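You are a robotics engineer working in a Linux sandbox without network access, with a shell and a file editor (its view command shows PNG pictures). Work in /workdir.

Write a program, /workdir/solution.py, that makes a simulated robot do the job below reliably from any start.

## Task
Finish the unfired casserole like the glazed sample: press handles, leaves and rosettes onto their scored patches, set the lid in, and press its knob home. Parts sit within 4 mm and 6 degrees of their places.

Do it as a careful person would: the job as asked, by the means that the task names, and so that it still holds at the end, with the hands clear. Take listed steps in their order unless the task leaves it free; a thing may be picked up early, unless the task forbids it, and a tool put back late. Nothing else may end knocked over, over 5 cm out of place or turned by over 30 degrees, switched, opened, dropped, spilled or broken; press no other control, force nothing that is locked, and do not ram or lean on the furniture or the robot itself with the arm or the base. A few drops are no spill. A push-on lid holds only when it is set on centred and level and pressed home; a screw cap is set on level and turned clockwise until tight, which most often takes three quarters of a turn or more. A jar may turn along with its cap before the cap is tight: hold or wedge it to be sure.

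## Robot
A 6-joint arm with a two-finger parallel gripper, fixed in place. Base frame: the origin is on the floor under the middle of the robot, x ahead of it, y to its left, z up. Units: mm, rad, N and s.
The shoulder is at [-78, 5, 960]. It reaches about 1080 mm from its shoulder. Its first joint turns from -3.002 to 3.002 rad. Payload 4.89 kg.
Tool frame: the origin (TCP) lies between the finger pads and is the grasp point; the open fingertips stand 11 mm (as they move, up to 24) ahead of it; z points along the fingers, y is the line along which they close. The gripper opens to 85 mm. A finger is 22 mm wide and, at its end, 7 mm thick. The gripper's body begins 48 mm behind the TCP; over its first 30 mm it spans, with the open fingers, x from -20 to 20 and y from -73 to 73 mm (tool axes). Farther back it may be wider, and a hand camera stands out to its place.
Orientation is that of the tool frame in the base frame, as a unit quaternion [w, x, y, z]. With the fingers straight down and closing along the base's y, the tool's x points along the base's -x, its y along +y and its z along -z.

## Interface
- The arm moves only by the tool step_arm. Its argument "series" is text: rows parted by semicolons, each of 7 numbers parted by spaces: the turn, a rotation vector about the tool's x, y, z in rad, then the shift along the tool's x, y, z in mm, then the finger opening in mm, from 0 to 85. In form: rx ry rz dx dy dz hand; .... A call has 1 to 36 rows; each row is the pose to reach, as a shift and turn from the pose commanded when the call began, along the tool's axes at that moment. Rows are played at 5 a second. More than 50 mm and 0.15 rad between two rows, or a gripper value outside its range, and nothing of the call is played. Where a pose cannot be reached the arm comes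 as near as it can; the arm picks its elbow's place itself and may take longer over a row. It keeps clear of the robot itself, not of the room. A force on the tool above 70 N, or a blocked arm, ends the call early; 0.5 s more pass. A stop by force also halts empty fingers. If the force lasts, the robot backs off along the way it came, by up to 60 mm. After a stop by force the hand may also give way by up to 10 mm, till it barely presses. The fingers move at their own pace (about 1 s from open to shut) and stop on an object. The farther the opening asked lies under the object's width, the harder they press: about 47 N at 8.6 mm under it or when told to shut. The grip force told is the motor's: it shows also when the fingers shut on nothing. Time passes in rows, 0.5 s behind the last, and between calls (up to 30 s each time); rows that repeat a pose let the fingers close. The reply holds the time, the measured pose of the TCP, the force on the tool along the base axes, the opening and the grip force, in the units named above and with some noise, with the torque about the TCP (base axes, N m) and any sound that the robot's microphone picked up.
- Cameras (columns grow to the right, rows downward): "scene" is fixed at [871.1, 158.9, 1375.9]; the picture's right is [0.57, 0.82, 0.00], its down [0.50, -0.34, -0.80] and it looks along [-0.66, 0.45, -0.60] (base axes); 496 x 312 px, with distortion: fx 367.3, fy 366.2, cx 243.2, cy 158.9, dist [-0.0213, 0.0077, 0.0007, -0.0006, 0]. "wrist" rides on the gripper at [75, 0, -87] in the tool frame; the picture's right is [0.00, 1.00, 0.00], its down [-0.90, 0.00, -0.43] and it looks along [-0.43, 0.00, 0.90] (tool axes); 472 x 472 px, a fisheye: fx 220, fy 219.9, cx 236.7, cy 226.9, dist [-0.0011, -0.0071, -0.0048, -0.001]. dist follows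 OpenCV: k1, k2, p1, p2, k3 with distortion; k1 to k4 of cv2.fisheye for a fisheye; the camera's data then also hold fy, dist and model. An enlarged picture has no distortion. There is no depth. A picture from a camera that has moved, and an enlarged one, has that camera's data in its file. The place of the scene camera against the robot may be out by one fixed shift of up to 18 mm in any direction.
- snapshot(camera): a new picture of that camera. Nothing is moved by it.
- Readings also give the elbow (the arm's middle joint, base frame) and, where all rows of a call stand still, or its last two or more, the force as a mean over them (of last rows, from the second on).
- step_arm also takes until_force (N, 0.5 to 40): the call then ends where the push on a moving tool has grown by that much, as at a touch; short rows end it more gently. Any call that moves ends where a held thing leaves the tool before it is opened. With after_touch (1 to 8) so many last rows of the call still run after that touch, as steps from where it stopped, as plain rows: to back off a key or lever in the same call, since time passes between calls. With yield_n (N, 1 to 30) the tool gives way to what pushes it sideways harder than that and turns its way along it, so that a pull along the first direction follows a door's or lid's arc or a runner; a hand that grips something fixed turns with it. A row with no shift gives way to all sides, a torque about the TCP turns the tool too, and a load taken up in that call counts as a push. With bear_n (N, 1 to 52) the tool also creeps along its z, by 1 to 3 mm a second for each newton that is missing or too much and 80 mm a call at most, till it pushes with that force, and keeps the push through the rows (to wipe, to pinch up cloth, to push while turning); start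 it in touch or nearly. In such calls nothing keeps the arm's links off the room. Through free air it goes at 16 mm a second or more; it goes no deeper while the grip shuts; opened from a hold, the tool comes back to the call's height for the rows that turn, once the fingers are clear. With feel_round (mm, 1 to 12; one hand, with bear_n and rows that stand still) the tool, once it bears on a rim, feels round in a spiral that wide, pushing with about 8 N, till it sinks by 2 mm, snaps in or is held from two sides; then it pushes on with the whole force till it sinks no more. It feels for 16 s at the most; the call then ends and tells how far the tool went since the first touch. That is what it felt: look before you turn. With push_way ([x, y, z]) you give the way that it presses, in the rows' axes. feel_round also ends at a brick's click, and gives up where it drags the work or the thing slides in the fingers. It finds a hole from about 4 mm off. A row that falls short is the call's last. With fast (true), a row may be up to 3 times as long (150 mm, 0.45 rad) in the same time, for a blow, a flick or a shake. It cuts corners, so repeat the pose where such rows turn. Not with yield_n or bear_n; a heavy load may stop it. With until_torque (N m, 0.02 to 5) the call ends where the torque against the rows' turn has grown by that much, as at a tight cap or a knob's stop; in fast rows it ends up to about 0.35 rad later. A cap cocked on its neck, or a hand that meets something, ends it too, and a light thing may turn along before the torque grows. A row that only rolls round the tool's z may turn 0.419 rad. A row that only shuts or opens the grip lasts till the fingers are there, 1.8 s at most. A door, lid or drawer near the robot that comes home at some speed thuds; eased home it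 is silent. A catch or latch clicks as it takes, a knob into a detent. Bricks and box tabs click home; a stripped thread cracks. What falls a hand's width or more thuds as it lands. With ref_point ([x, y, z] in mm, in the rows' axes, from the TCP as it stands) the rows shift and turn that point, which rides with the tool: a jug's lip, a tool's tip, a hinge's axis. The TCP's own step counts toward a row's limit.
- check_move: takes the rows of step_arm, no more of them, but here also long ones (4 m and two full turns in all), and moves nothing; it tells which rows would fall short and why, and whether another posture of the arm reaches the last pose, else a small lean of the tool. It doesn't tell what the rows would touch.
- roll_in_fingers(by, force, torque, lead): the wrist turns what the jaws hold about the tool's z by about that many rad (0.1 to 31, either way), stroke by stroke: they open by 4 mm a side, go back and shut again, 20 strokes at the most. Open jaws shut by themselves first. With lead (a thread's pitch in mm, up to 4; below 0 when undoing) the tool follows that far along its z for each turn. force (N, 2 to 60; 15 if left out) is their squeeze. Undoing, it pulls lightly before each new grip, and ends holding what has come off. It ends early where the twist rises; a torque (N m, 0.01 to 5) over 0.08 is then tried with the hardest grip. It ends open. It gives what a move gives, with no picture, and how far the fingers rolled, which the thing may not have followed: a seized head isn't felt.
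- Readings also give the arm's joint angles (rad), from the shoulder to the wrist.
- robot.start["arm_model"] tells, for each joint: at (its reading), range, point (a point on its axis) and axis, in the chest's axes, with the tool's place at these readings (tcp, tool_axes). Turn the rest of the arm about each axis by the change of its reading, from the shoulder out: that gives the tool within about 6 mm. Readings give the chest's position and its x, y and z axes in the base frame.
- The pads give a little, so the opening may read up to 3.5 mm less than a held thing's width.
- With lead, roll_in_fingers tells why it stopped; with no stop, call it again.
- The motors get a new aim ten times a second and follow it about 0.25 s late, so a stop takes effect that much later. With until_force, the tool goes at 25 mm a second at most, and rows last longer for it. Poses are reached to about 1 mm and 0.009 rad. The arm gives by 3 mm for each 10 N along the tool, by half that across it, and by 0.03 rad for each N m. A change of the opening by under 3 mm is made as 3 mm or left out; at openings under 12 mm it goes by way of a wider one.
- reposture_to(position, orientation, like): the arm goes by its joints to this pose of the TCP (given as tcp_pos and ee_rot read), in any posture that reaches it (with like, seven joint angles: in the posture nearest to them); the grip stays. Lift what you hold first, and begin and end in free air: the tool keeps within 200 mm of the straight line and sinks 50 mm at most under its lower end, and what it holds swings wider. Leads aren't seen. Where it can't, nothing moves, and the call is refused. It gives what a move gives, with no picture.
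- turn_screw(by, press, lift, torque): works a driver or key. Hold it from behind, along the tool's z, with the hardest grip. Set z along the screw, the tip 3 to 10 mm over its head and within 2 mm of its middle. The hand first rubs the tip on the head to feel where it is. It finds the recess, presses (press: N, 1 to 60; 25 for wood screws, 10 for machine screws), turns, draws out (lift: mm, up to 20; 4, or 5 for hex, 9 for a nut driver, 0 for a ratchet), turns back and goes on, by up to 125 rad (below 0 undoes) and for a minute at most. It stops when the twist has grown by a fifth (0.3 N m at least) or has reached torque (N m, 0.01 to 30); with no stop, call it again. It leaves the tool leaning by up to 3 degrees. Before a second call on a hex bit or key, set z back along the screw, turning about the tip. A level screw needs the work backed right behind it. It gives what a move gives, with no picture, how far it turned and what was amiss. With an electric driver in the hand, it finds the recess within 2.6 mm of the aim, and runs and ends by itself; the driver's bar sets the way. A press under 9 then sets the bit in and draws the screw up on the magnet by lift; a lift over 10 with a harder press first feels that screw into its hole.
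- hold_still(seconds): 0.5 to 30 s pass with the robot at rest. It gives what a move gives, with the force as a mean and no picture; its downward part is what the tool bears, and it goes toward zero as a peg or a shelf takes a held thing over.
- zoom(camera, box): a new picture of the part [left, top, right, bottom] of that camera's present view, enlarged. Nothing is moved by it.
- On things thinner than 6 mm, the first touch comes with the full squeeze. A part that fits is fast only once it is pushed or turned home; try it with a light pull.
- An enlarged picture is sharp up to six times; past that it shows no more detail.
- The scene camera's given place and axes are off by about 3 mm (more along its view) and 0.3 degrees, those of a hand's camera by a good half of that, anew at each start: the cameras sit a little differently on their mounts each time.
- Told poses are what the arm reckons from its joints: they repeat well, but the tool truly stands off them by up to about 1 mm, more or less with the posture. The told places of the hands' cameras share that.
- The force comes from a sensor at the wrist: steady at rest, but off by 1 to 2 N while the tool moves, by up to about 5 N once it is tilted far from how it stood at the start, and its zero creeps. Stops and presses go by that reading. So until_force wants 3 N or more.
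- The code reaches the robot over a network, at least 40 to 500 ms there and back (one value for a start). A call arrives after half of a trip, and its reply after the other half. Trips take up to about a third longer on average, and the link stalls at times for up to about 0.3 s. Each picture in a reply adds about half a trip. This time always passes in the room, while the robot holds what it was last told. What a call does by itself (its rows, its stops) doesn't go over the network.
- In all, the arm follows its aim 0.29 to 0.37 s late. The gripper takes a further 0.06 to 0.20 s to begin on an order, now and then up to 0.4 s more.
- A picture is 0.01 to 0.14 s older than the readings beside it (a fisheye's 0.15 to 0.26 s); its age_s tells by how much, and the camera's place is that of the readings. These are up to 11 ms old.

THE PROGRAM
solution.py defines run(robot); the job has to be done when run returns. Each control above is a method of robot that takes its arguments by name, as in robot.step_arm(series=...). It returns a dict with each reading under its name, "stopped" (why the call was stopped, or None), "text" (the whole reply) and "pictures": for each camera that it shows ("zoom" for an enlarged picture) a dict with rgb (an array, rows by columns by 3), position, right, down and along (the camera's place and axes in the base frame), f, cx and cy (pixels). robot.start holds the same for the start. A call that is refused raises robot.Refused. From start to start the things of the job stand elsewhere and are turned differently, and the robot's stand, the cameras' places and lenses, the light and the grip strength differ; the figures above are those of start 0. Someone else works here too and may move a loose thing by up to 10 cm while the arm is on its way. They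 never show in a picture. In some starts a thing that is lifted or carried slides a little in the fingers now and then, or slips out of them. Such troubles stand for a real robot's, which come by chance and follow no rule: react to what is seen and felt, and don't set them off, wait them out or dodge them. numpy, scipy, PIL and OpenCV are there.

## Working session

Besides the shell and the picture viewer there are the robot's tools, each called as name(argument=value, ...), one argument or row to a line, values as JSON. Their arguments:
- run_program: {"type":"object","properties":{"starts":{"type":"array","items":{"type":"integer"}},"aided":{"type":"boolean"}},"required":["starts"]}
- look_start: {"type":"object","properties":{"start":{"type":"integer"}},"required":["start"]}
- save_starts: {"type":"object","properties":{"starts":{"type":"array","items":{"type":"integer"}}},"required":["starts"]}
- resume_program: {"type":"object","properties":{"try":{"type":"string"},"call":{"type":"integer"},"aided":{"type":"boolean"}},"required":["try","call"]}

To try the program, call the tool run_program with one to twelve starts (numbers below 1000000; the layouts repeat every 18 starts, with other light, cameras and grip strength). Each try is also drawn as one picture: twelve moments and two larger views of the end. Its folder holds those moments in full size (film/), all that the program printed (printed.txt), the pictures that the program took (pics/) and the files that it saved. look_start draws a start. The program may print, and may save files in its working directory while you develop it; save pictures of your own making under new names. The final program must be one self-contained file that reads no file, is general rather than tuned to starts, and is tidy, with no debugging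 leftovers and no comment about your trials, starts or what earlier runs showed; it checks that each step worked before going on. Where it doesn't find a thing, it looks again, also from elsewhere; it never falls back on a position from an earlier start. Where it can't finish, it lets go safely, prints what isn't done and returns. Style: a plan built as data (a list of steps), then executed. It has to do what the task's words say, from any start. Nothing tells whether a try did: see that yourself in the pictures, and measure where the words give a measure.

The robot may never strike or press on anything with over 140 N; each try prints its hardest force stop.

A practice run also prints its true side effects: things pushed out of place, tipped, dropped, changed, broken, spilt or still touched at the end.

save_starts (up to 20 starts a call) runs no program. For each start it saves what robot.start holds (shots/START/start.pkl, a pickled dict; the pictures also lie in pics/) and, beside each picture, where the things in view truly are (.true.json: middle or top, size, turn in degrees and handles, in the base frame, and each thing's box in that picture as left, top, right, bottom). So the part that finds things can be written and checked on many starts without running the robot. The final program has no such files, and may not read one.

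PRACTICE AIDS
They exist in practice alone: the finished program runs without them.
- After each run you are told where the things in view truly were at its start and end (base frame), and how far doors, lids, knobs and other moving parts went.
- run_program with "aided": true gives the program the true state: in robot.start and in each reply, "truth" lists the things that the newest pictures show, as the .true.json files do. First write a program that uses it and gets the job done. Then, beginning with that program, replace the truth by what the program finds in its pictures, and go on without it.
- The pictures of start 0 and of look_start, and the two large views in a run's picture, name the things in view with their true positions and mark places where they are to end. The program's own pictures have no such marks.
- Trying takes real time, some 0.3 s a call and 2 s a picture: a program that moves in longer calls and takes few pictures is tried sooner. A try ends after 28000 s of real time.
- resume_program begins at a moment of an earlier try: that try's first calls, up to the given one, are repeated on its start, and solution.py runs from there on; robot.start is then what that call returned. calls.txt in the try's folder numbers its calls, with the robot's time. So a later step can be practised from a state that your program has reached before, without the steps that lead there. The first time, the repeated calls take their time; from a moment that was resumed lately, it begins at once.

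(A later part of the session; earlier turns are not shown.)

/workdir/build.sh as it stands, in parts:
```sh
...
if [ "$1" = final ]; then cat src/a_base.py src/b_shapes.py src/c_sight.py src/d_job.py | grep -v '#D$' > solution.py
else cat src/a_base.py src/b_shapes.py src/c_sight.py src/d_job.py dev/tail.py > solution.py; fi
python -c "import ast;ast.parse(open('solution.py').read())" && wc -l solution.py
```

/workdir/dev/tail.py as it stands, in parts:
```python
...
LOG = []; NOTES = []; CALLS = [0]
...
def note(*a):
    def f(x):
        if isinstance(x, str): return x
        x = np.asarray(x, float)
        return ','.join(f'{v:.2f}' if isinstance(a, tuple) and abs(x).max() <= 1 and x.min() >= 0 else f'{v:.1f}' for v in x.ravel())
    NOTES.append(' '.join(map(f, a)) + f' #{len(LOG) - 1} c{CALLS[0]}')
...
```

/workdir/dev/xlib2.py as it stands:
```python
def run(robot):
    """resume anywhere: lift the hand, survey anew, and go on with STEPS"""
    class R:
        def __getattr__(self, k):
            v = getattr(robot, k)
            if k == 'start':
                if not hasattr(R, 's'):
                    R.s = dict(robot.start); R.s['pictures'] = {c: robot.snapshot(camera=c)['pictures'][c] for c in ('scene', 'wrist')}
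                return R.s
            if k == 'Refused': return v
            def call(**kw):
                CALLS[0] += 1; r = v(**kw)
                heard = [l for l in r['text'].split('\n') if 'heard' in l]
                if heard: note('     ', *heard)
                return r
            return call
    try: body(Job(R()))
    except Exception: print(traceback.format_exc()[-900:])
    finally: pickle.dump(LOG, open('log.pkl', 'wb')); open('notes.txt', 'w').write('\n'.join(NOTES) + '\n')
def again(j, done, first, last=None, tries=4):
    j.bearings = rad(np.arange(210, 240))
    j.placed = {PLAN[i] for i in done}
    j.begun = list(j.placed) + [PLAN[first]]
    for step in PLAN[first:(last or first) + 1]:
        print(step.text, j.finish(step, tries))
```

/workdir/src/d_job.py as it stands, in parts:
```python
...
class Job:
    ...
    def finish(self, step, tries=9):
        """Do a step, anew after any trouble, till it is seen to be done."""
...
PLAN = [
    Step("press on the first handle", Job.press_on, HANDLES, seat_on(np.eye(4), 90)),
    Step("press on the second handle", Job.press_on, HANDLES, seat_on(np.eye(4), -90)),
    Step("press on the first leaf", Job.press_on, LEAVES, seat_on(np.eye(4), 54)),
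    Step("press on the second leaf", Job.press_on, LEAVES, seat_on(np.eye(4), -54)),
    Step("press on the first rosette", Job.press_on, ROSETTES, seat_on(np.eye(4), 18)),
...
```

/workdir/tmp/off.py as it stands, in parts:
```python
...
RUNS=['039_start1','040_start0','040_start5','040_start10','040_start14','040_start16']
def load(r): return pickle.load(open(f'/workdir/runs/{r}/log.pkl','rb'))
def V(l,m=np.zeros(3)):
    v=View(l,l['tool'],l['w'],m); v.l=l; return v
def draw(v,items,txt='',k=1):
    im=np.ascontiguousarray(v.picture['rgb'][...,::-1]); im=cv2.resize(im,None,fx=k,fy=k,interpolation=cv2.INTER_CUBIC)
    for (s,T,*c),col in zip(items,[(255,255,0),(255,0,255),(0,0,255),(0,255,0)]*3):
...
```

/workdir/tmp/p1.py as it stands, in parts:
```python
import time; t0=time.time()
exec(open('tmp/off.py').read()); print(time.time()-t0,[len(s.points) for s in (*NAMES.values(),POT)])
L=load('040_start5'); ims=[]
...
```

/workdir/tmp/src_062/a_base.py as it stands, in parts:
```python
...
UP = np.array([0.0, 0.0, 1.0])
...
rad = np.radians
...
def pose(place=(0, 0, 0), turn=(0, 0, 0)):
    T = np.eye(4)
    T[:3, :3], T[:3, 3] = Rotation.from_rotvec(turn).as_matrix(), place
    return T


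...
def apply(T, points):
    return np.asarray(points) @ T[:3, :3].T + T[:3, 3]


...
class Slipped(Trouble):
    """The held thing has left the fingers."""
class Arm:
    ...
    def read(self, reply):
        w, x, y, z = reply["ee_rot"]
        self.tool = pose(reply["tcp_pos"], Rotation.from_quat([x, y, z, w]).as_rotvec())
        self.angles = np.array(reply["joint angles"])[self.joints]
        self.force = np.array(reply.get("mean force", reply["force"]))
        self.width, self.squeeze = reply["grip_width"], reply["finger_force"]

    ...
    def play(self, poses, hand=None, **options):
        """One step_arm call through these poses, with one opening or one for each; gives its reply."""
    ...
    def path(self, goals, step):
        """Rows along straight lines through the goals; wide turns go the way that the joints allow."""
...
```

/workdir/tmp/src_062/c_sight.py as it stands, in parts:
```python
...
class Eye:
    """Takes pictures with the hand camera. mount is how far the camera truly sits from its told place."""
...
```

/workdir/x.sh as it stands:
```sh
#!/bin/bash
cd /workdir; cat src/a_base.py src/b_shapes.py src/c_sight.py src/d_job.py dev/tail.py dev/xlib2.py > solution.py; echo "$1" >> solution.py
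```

```bash
cd /workdir; df -h . | tail -1; du -sh runs; python - <<'E'
p='dev/tail.py'; s=open(p).read()
s=s.replace("finally: pickle.dump(LOG, open('log.pkl', 'wb')); open('notes.txt', 'w').write('\\n'.join(NOTES) + '\\n')","finally: dump()")
s+='''def dump():
    out = [dict(l, rgb=cv2.imencode('.jpg', l['rgb'], [cv2.IMWRITE_JPEG_QUALITY, 97, cv2.IMWRITE_JPEG_SAMPLING_FACTOR, cv2.IMWRITE_JPEG_SAMPLING_FACTOR_444])[1]) for l in LOG]
    pickle.dump(out, open('log.pkl', 'wb')); open('notes.txt', 'w').write('\\n'.join(NOTES) + '\\n')
'''
open(p,'w').write(s)
p='dev/xlib2.py'; s=open(p).read()
s=s.replace("finally: pickle.dump(LOG, open('log.pkl', 'wb')); open('notes.txt', 'w').write('\\n'.join(NOTES) + '\\n')","finally: dump()")
open(p,'w').write(s)
p='tmp/off.py'; s=open(p).read()
s=s.replace("def load(r): return pickle.load(open(f'/workdir/runs/{r}/log.pkl','rb'))","""def load(r):
    L=pickle.load(open(f'/workdir/runs/{r}/log.pkl','rb'))
    for l in L:
        if l['rgb'].ndim<3: l['rgb']=cv2.imdecode(l['rgb'],1)
    return L""")
open(p,'w').write(s)
E
python -c "import cv2;print(cv2.__version__,cv2.IMWRITE_JPEG_SAMPLING_FACTOR_444)"
cat > dev/drop.py <<'E'
DROP = set(DROPS)
_carry = Job.carry
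def carry(self, *goals):
    i = PLAN.index(self.begun[-1])
    if i not in DROP: return _carry(self, *goals)
    DROP.discard(i)
    rng = np.random.default_rng(int(self.pot[0, 3] * 1000) + i)
    rows = self.arm.path(goals, 22); k = rng.integers(2, len(rows))
    for first in range(0, k, 36): self.arm.play(rows[first:min(k, first + 36)])
    T = rows[k] @ pose(UP * 22) @ pose(turn=(0, rad(rng.uniform(-8, 8)), 0)) @ pose(-UP * 22)
    note('DROP', i, 'row', k, len(rows), apply(T, UP * 22))
    self.arm.play([T, T], self.held.ease + 4)
    raise Slipped('dropped by the test')
Job.carry = carry
_view = Eye.view
def _run(robot):
    job = Job(robot)
    for step in STEPS:
        ok = job.finish(PLAN[step], 5)
        note('=====', PLAN[step].text, 'OK' if ok else 'FAILED')
def print(*a): note(*a)
E
cat > d.sh <<'E'
#!/bin/bash
# d.sh STEPS DROPS
cd /workdir; cat src/a_base.py src/b_shapes.py src/c_sight.py src/d_job.py dev/tail.py > solution.py; echo "STEPS=$1; DROPS=$2" >> solution.py; cat dev/drop.py >> solution.py
E
chmod +x d.sh; ./d.sh "range(8)" "range(8)"
```

```text
/dev/vda        252G  3.0G   79G   4% /
1.5G	runs
4.12.0 1118481
```

run_program(
  starts=[100,101,102,103,104,105],
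  aided=true,
)

```text
start 100: the program ran to its end; ended at 1743 s after 949 calls; force stops 0; side effects: none; picture: runs/068_start100/film.png
truly, at the start (base frame, mm): loop handle middle [555.0, 568.0, 780.0], turned 41.0 degrees; loop handle middle [607.0, 508.0, 780.0], turned 41.0 degrees; clay leaf middle [494.0, 516.0, 769.0], turned -49.0 degrees; clay leaf middle [546.0, 455.0, 769.0], turned -49.0 degrees; clay rosette middle [434.0, 464.0, 769.0], turned -49.0 degrees; clay rosette middle [486.0, 403.0, 769.0], turned -49.0 degrees; knobless lid middle [301.0, 934.0, 757.0], turned 103.0 degrees; clay knob middle [143.0, 748.0, 754.0], turned -154.0 degrees; white witness cone middle [33.0, 839.0, 774.0], turned -45.0 degrees; pink witness cone middle [58.0, 864.0, 774.0], turned -45.0 degrees; unfired casserole middle [385.0, 675.0, 803.0], turned -45.0 degrees; dark cone rack middle [57.0, 863.0, 748.0], turned 45.0 degrees; yellow witness cone middle [84.0, 890.0, 774.0], turned -45.0 degrees; three-point stilt middle [-44.0, 911.0, 746.0], turned -45.0 degrees
truly, at the end (base frame, mm): 
truly, parts that move: brown carton left top flap turns from 90 (shut) to 0 (open) degrees: 0 at the start, 0 to 0 on the way, 0 at the end; brown carton left wall turns from 90 (shut) to 0 (open) degrees: 2 at the start, 2 to 2 on the way, 2 at the end; brown carton front top flap turns from 90 (shut) to 0 (open) degrees: 0 at the start, 0 to 0 on the way, 0 at the end; brown carton left bottom flap turns from 90 (shut) to 0 (open) degrees: 0 at the start, 0 to 0 on the way, 0 at the end; brown carton front bottom flap turns from 90 (shut) to 0 (open) degrees: 0 at the start, 0 to 0 on the way, 0 at the end

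start 101: the program ran to its end; ended at 1572 s after 878 calls; force stops 0; side effects: none; picture: runs/068_start101/film.png
truly, at the start (base frame, mm): loop handle middle [449.0, 622.0, 780.0], turned 45.0 degrees; loop handle middle [507.0, 566.0, 780.0], turned 45.0 degrees; clay leaf middle [393.0, 565.0, 769.0], turned -45.0 degrees; clay leaf middle [450.0, 509.0, 769.0], turned -45.0 degrees; clay rosette middle [337.0, 508.0, 769.0], turned -45.0 degrees; clay rosette middle [394.0, 452.0, 769.0], turned -45.0 degrees; knobless lid middle [66.0, 824.0, 757.0], turned -137.0 degrees; clay knob middle [231.0, 955.0, 754.0], turned -113.0 degrees; red tape gun middle [598.0, 377.0, 769.0], turned 55.0 degrees; slate slab middle [422.0, 537.0, 752.0], turned -45.0 degrees; brown carton left bottom flap middle [684.0, 140.0, 748.0], turned to 0.0 degrees (shut 90.0, open 0.0); brown carton left wall middle [739.0, 195.0, 748.0], turned to 2.0 degrees (shut 90.0, open 0.0); brown carton front bottom flap middle [699.0, 119.0, 742.0], turned to 0.0 degrees (shut 90.0, open 0.0)
truly, at the end (base frame, mm): loop handle middle [414.0, 620.0, 780.0], turned 47.0 degrees; loop handle middle [350.0, 636.0, 843.0], turned 44.0 degrees; clay leaf middle [293.0, 617.0, 836.0], turned -172.0 degrees; clay leaf middle [145.0, 626.0, 748.0], turned -123.0 degrees; clay rosette middle [238.0, 626.0, 836.0], turned 62.0 degrees; knobless lid middle [107.0, 801.0, 757.0], turned -139.0 degrees; clay knob middle [238.0, 737.0, 778.0], turned -113.0 degrees; glazed sample middle [421.0, 1022.0, 929.0], turned -45.0 degrees; unfired casserole middle [280.0, 706.0, 803.0], turned -46.0 degrees; sample plinth middle [421.0, 1022.0, 795.0], turned -45.0 degrees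; little red pot middle [52.0, 1066.0, 769.0], turned -45.0 degrees; yellow witness cone middle [-22.0, 925.0, 774.0], turned -45.0 degrees; pink witness cone middle [-48.0, 900.0, 774.0], turned -45.0 degrees; dark cone rack middle [-49.0, 898.0, 748.0], turned 45.0 degrees; white witness cone middle [-73.0, 874.0, 774.0], turned -45.0 degrees; little red lid middle [-74.0, 1001.0, 753.0], turned -45.0 degrees
truly, parts that move: brown carton left bottom flap turns from 90 (shut) to 0 (open) degrees: 0 at the start, 0 to 0 on the way, 0 at the end; brown carton left wall turns from 90 (shut) to 0 (open) degrees: 2 at the start, 2 to 2 on the way, 2 at the end; brown carton front bottom flap turns from 90 (shut) to 0 (open) degrees: 0 at the start, 0 to 0 on the way, 0 at the end; brown carton left top flap turns from 90 (shut) to 0 (open) degrees: 0 at the start, 0 to 0 on the way, 0 at the end

start 102: the program ran to its end; ended at 1251 s after 1023 calls; force stops 0; side effects: none; picture: runs/068_start102/film.png
truly, at the start (base frame, mm): loop handle middle [497.0, 464.0, 780.0], turned 44.0 degrees; loop handle middle [552.0, 407.0, 780.0], turned 44.0 degrees; clay leaf middle [439.0, 409.0, 769.0], turned -46.0 degrees; clay leaf middle [495.0, 351.0, 769.0], turned -46.0 degrees; clay rosette middle [382.0, 353.0, 769.0], turned -46.0 degrees; clay rosette middle [437.0, 296.0, 769.0], turned -46.0 degrees; knobless lid middle [277.0, 818.0, 757.0], turned 151.0 degrees; clay knob middle [201.0, 676.0, 754.0], turned -179.0 degrees; red tape gun middle [668.0, 235.0, 769.0], turned 55.0 degrees; brown carton left bottom flap middle [755.0, -2.0, 748.0], turned to 0.0 degrees (shut 90.0, open 0.0); brown carton front bottom flap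 middle [770.0, -22.0, 742.0], turned to 0.0 degrees (shut 90.0, open 0.0); brown carton left wall middle [810.0, 53.0, 748.0], turned to 2.0 degrees (shut 90.0, open 0.0); brown carton middle [827.0, 35.0, 742.0], turned -45.0 degrees; brown carton left top flap middle [864.0, 108.0, 748.0], turned to 0.0 degrees (shut 90.0, open 0.0); slate slab middle [467.0, 380.0, 752.0], turned -46.0 degrees
truly, at the end (base frame, mm): 
truly, parts that move: brown carton left bottom flap turns from 90 (shut) to 0 (open) degrees: 0 at the start, 0 to 0 on the way, 0 at the end; brown carton front bottom flap turns from 90 (shut) to 0 (open) degrees: 0 at the start, 0 to 0 on the way, 0 at the end; brown carton left wall turns from 90 (shut) to 0 (open) degrees: 2 at the start, 2 to 2 on the way, 2 at the end; brown carton left top flap turns from 90 (shut) to 0 (open) degrees: 0 at the start, 0 to 0 on the way, 0 at the end

start 103: the program ran to its end; ended at 1375 s after 830 calls; force stops 0; side effects: none; picture: runs/068_start103/film.png
truly, at the start (base frame, mm): loop handle middle [444.0, 605.0, 780.0], turned 45.0 degrees; loop handle middle [500.0, 548.0, 780.0], turned 45.0 degrees; clay leaf middle [387.0, 548.0, 769.0], turned -45.0 degrees; clay leaf middle [444.0, 491.0, 769.0], turned -45.0 degrees; clay rosette middle [331.0, 491.0, 769.0], turned -45.0 degrees; clay rosette middle [387.0, 435.0, 769.0], turned -45.0 degrees; knobless lid middle [164.0, 916.0, 757.0], turned 65.0 degrees; clay knob middle [57.0, 639.0, 754.0], turned -125.0 degrees; red tape gun middle [562.0, 342.0, 769.0], turned 55.0 degrees; slate slab middle [416.0, 520.0, 752.0], turned -45.0 degrees; unfired casserole middle [244.0, 675.0, 803.0], turned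 -45.0 degrees
truly, at the end (base frame, mm): loop handle middle [315.0, 607.0, 843.0], turned 45.0 degrees; clay leaf middle [110.0, 578.0, 748.0], turned -79.0 degrees; clay leaf middle [257.0, 586.0, 836.0], turned -171.0 degrees; clay rosette middle [204.0, 594.0, 836.0], turned 63.0 degrees; clay rosette middle [164.0, 635.0, 836.0], turned -28.0 degrees; knobless lid middle [164.0, 924.0, 759.0], turned -19.0 degrees; clay knob middle [211.0, 677.0, 772.0], turned -119.0 degrees; glazed sample middle [385.0, 986.0, 929.0], turned -45.0 degrees; unfired casserole middle [244.0, 675.0, 803.0], turned -45.0 degrees; sample plinth middle [385.0, 986.0, 795.0], turned -45.0 degrees; little red pot middle [16.0, 1030.0, 769.0], turned -45.0 degrees; yellow witness cone middle [-58.0, 890.0, 774.0], turned -45.0 degrees; pink witness cone middle [-83.0, 864.0, 774.0], turned -45.0 degrees; dark cone rack middle [-85.0, 863.0, 748.0], turned 45.0 degrees; white witness cone middle [-109.0, 839.0, 774.0], turned -45.0 degrees; little red lid middle [-110.0, 965.0, 753.0], turned -45.0 degrees
truly, parts that move: brown carton left top flap turns from 90 (shut) to 0 (open) degrees: 0 at the start, 0 to 0 on the way, 0 at the end; brown carton left wall turns from 90 (shut) to 0 (open) degrees: 2 at the start, 2 to 2 on the way, 2 at the end; brown carton left bottom flap turns from 90 (shut) to 0 (open) degrees: 0 at the start, 0 to 0 on the way, 0 at the end; brown carton front top flap turns from 90 (shut) to 0 (open) degrees: 0 at the start, 0 to 0 on the way, 0 at the end; brown carton front bottom flap turns from 90 (shut) to 0 (open) degrees: 0 at the start, 0 to 0 on the way, 0 at the end

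start 104: the program ran to its end; ended at 1203 s after 767 calls; force stops 0; side effects: cas knob on the floor; picture: runs/068_start104/film.png
truly, at the start (base frame, mm): loop handle middle [507.0, 522.0, 780.0], turned 43.0 degrees; loop handle middle [561.0, 464.0, 780.0], turned 43.0 degrees; clay leaf middle [448.0, 467.0, 769.0], turned -47.0 degrees; clay leaf middle [503.0, 409.0, 769.0], turned -47.0 degrees; clay rosette middle [390.0, 412.0, 769.0], turned -47.0 degrees; clay rosette middle [445.0, 354.0, 769.0], turned -47.0 degrees; knobless lid middle [233.0, 861.0, 757.0], turned -110.0 degrees; clay knob middle [56.0, 659.0, 754.0], turned -39.0 degrees; unfired casserole middle [315.0, 605.0, 803.0], turned -45.0 degrees; slate slab middle [476.0, 438.0, 752.0], turned -47.0 degrees
truly, at the end (base frame, mm): loop handle middle [384.0, 535.0, 843.0], turned 45.0 degrees; loop handle middle [529.0, 489.0, 772.0], turned -44.0 degrees; clay leaf middle [329.0, 515.0, 836.0], turned -171.0 degrees; clay leaf middle [218.0, 592.0, 754.0], turned 180.0 degrees; clay rosette middle [274.0, 524.0, 836.0], turned 63.0 degrees; clay rosette middle [234.0, 565.0, 836.0], turned -63.0 degrees; knobless lid middle [257.0, 788.0, 757.0], turned -113.0 degrees; glazed sample middle [456.0, 916.0, 929.0], turned -45.0 degrees; sample plinth middle [456.0, 916.0, 795.0], turned -45.0 degrees; little red pot middle [87.0, 960.0, 769.0], turned -45.0 degrees; unfired casserole middle [315.0, 605.0, 803.0], turned -45.0 degrees; yellow witness cone middle [13.0, 819.0, 774.0], turned -45.0 degrees; pink witness cone middle [-13.0, 794.0, 774.0], turned -45.0 degrees; dark cone rack middle [-14.0, 792.0, 748.0], turned 45.0 degrees; white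 witness cone middle [-38.0, 768.0, 774.0], turned -45.0 degrees; little red lid middle [-39.0, 894.0, 753.0], turned -45.0 degrees
truly, parts that move: brown carton left top flap turns from 90 (shut) to 0 (open) degrees: 0 at the start, 0 to 0 on the way, 0 at the end; brown carton left wall turns from 90 (shut) to 0 (open) degrees: 2 at the start, 2 to 2 on the way, 2 at the end; brown carton front top flap turns from 90 (shut) to 0 (open) degrees: 0 at the start, 0 to 0 on the way, 0 at the end; brown carton left bottom flap turns from 90 (shut) to 0 (open) degrees: 0 at the start, 0 to 0 on the way, 0 at the end; brown carton front bottom flap turns from 90 (shut) to 0 (open) degrees: 0 at the start, 0 to 0 on the way, 0 at the end

start 105: the program ran to its end; ended at 1308 s after 895 calls; force stops 0; side effects: cas knob on the floor; picture: runs/068_start105/film.png
truly, at the start (base frame, mm): loop handle middle [558.0, 583.0, 780.0], turned 46.0 degrees; loop handle middle [615.0, 527.0, 780.0], turned 46.0 degrees; clay leaf middle [502.0, 525.0, 769.0], turned -44.0 degrees; clay leaf middle [559.0, 470.0, 769.0], turned -44.0 degrees; clay rosette middle [446.0, 468.0, 769.0], turned -44.0 degrees; clay rosette middle [504.0, 412.0, 769.0], turned -44.0 degrees; knobless lid middle [162.0, 774.0, 757.0], turned 59.0 degrees; clay knob middle [311.0, 534.0, 754.0], turned -57.0 degrees; unfired casserole middle [385.0, 675.0, 803.0], turned -45.0 degrees; slate slab middle [531.0, 497.0, 752.0], turned -44.0 degrees
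truly, at the end (base frame, mm): 
truly, parts that move: brown carton left top flap turns from 90 (shut) to 0 (open) degrees: 0 at the start, 0 to 0 on the way, 0 at the end; brown carton left wall turns from 90 (shut) to 0 (open) degrees: 2 at the start, 2 to 2 on the way, 2 at the end; brown carton left bottom flap turns from 90 (shut) to 0 (open) degrees: 0 at the start, 0 to 0 on the way, 0 at the end; brown carton front top flap turns from 90 (shut) to 0 (open) degrees: 0 at the start, 0 to 0 on the way, 0 at the end
```

```bash
cd /workdir; cat > tmp/dn.sh <<'E'
for d in runs/$1_start*; do echo "## $d"; grep -E "DROP|=====|: |Error" $d/notes.txt | grep -v heard | sed -E 's/^(press on the [a-z]+ [a-z]+|set the lid in|press the knob home): /   /; s/===== .* (OK|FAILED)/= \1/; s/\.[0-9]//g' | awk '{k=$0; sub(/ #.*/,"",k); if(k!=p) printf "%s%s", ($1=="DROP"?"\n":" |"), $0; p=k}'; echo; done
E
bash tmp/dn.sh 068
```

```text
## runs/068_start100

DROP 00 row 6 23 489,570,825 #9 c20 |   dropped by the test #9 c21 |= OK #24 c57
DROP 10 row 29 66 235,670,770 #28 c67 |   dropped by the test #28 c68 |   the handle is not on its seat #63 c167 |   the handle is not in the fingers #82 c203 |   it slipped out of the fingers #105 c249 |= FAILED #128 c299
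DROP 2 row 42 47 400,553,852 #132 c309 |   dropped by the test #132 c310 |= OK #171 c431 |   no loose leaf was found #202 c472 |= FAILED #337 c656
DROP 4 row 9 38 364,526,790 #341 c665 |   dropped by the test #341 c666 |= OK #356 c702
DROP 5 row 34 40 264,613,838 #360 c711 |   dropped by the test #360 c712 |= OK #384 c783
DROP 6 row 16 32 332,834,918 #388 c792 |   dropped by the test #388 c793 |= OK #400 c825
DROP 7 row 18 20 360,681,922 #404 c835 |   dropped by the test #404 c836 |   the knob is not where it was #413 c853 |   no loose knob was found #481 c948 |= FAILED #481 c949
## runs/068_start101

DROP 00 row 4 23 395,615,822 #9 c20 |   dropped by the test #9 c21 |= OK #36 c97 |   the handle is not in the fingers #41 c108 |= FAILED #77 c192
DROP 2 row 16 51 339,556,789 #81 c201 |   dropped by the test #81 c202 |= OK #108 c273
DROP 3 row 15 39 132,639,760 #112 c282 |   dropped by the test #112 c283 |   no loose leaf was found #135 c320 |= FAILED #204 c423
DROP 4 row 35 38 220,593,854 #208 c432 |   dropped by the test #208 c433 |= OK #225 c473 |   the rosette is not where it was #235 c498 |   no loose rosette was found #273 c567 |= FAILED #302 c611
DROP 6 row 9 19 119,793,915 #306 c620 |   dropped by the test #306 c621 |= OK #310 c631
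DROP 7 row 33 35 278,717,922 #314 c640 |   dropped by the test #314 c641 |   no loose knob was found #360 c700 |= FAILED #501 c878
## runs/068_start102

DROP 00 row 21 23 445,474,871 #9 c20 |   dropped by the test #9 c21 |= OK #24 c55 |   no loose handle was found #97 c135 |= FAILED #405 c484
DROP 2 row 7 31 383,415,789 #409 c493 |   dropped by the test #409 c494 |= OK #424 c529
DROP 3 row 33 34 229,587,867 #428 c538 |   row 1 steps farther than a row can; nothing moved #428 c539 |   the casserole is not where it was #429 c547 |   the leaf does not come to lie true on its patch #453 c611 |= OK #472 c663
DROP 4 row 9 35 359,407,790 #476 c672 |   row 1 steps farther than a row can; nothing moved #476 c673 |= OK #491 c711
DROP 5 row 10 40 342,427,775 #495 c720 |   dropped by the test #495 c721 |= OK #514 c770
DROP 6 row 18 29 340,681,915 #518 c780 |   dropped by the test #518 c781 |   no loose lid was found #541 c818 |= OK #570 c861
DROP 7 row 2 19 201,677,815 #574 c870 |   dropped by the test #574 c871 |   the knob is not where it was #619 c931 |   no loose knob was found #683 c1022 |= FAILED #683 c1023
## runs/068_start103

DROP 00 row 9 26 348,571,827 #9 c20 |   dropped by the test #9 c21 |= OK #26 c64 |   the handle lies out of reach #34 c75 |= FAILED #82 c144
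DROP 2 row 38 48 264,544,835 #86 c154 |   dropped by the test #86 c155 |= OK #110 c229
DROP 3 row 18 44 119,587,774 #114 c239 |   dropped by the test #114 c240 |   no loose leaf was found #143 c284 |= FAILED #226 c404
DROP 4 row 10 37 258,526,790 #230 c413 |   dropped by the test #230 c414 |= OK #245 c449
DROP 5 row 2 35 265,519,790 #249 c458 |   dropped by the test #249 c459 |   the rosette is not where it was #257 c478 |= OK #280 c529
DROP 6 row 22 32 216,763,917 #284 c538 |   dropped by the test #284 c539 |   no loose lid was found #316 c585 |= OK #320 c592
DROP 7 row 15 17 224,671,922 #324 c601 |   dropped by the test #324 c602 |   no loose knob was found #371 c662 |= FAILED #505 c830
## runs/068_start104

DROP 00 row 7 26 458,459,822 #9 c21 |   dropped by the test #9 c22 |= OK #24 c57 |   the handle is not where it was #27 c62
DROP 10 row 68 70 222,696,870 #35 c80 |   dropped by the test #35 c81 |   the handle is not in the fingers #58 c128 |   it slipped out of the fingers #80 c173 |   the handle is not in the fingers #102 c218 |= FAILED #102 c222
DROP 2 row 4 36 427,426,789 #106 c231 |   dropped by the test #106 c232 |= OK #121 c268
DROP 3 row 39 42 189,622,853 #125 c278 |   dropped by the test #125 c279 |   no loose leaf was found #140 c308 |= FAILED #186 c388
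DROP 4 row 31 40 252,482,821 #190 c397 |   dropped by the test #190 c398 |= OK #209 c446
DROP 5 row 5 19 259,455,760 #214 c457 |   dropped by the test #214 c458 |= OK #229 c492
DROP 6 row 14 33 258,781,915 #233 c501 |   dropped by the test #233 c502 |= OK #237 c513
DROP 7 row 12 21 156,638,922 #241 c522 |   dropped by the test #241 c523 |   no loose knob was found #289 c584 |= FAILED #435 c767
## runs/068_start105

DROP 00 row 16 23 480,578,854 #9 c20 |   dropped by the test #9 c21 |   the handle is not where it was #16 c37 |= OK #31 c71 |   the handle lies out of reach #39 c81 |= FAILED #153 c222
DROP 2 row 23 33 406,543,834 #157 c231 |   dropped by the test #157 c232 |= OK #187 c323 |   no loose leaf was found #213 c358 |= FAILED #321 c515
DROP 4 row 24 41 321,544,804 #325 c524 |   dropped by the test #325 c525 |= OK #340 c561 |   the fingers met something beside the rosette #344 c569 |= FAILED #376 c635
DROP 6 row 6 19 161,773,915 #380 c644 |   dropped by the test #380 c645 |= OK #384 c655
DROP 7 row 14 23 343,595,922 #388 c664 |   dropped by the test #388 c665 |   no loose knob was found #431 c721 |= FAILED #570 c895
```

```bash
cd /workdir; python tmp/sh.py 068_start101:308,310+068_start104:235,237+068_start100:400,392+068_start102:520,522+062_start19:93,116 5 320; grep -A8 "DROP 6" runs/068_start101/notes.txt
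```

```text
DROP 6.0 row 9.0 19.0 119.3,793.9,915.2 #306 c620
      heard: thud #306 c621
set the lid in: dropped by the test #306 c621
   check -2.0,3.4,0.0,-0.0 0.58,1.00 #308 c628
   check 1.8,-1.4,0.0,0.0 0.86,1.00 #310 c631
===== set the lid in OK #310 c631
   found knob 230.6,953.2,740.0 0.00 1.00 -1.0 #312 c634
knob at 230.0,953.9,740.0 lean 20.0 38.0 37.5 #314 c639
DROP 7.0 row 33.0 35.0 278.6,717.2,922.8 #314 c640
```

View /workdir/tmp/m.png

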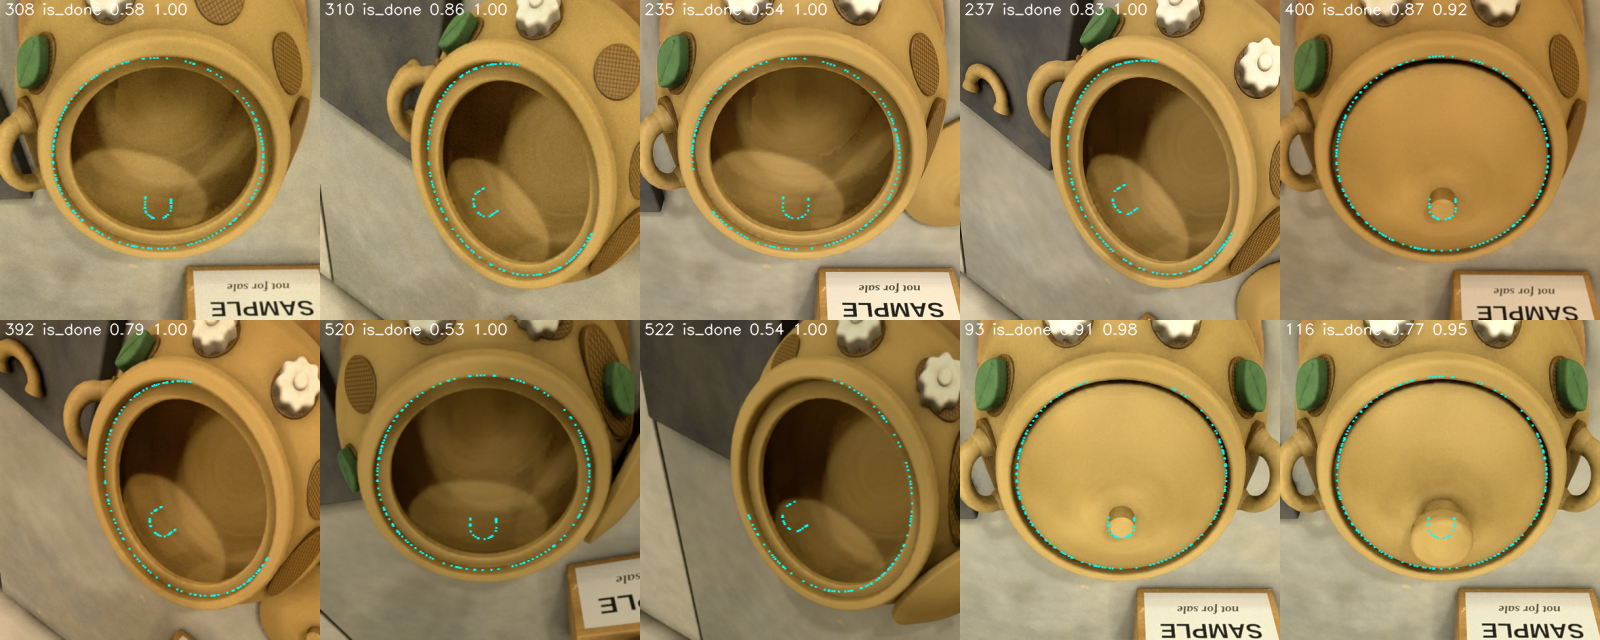

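```bash
cd /workdir; python tmp/sh.py 068_start100:176,177,82,413,412+068_start101:37,41,117,118,235+068_start102:29,30+068_start103:32,33,119,120+068_start104:56,58,130,131+068_start105:37,38,188,189,343 5 300
```

```text
(no output)
```

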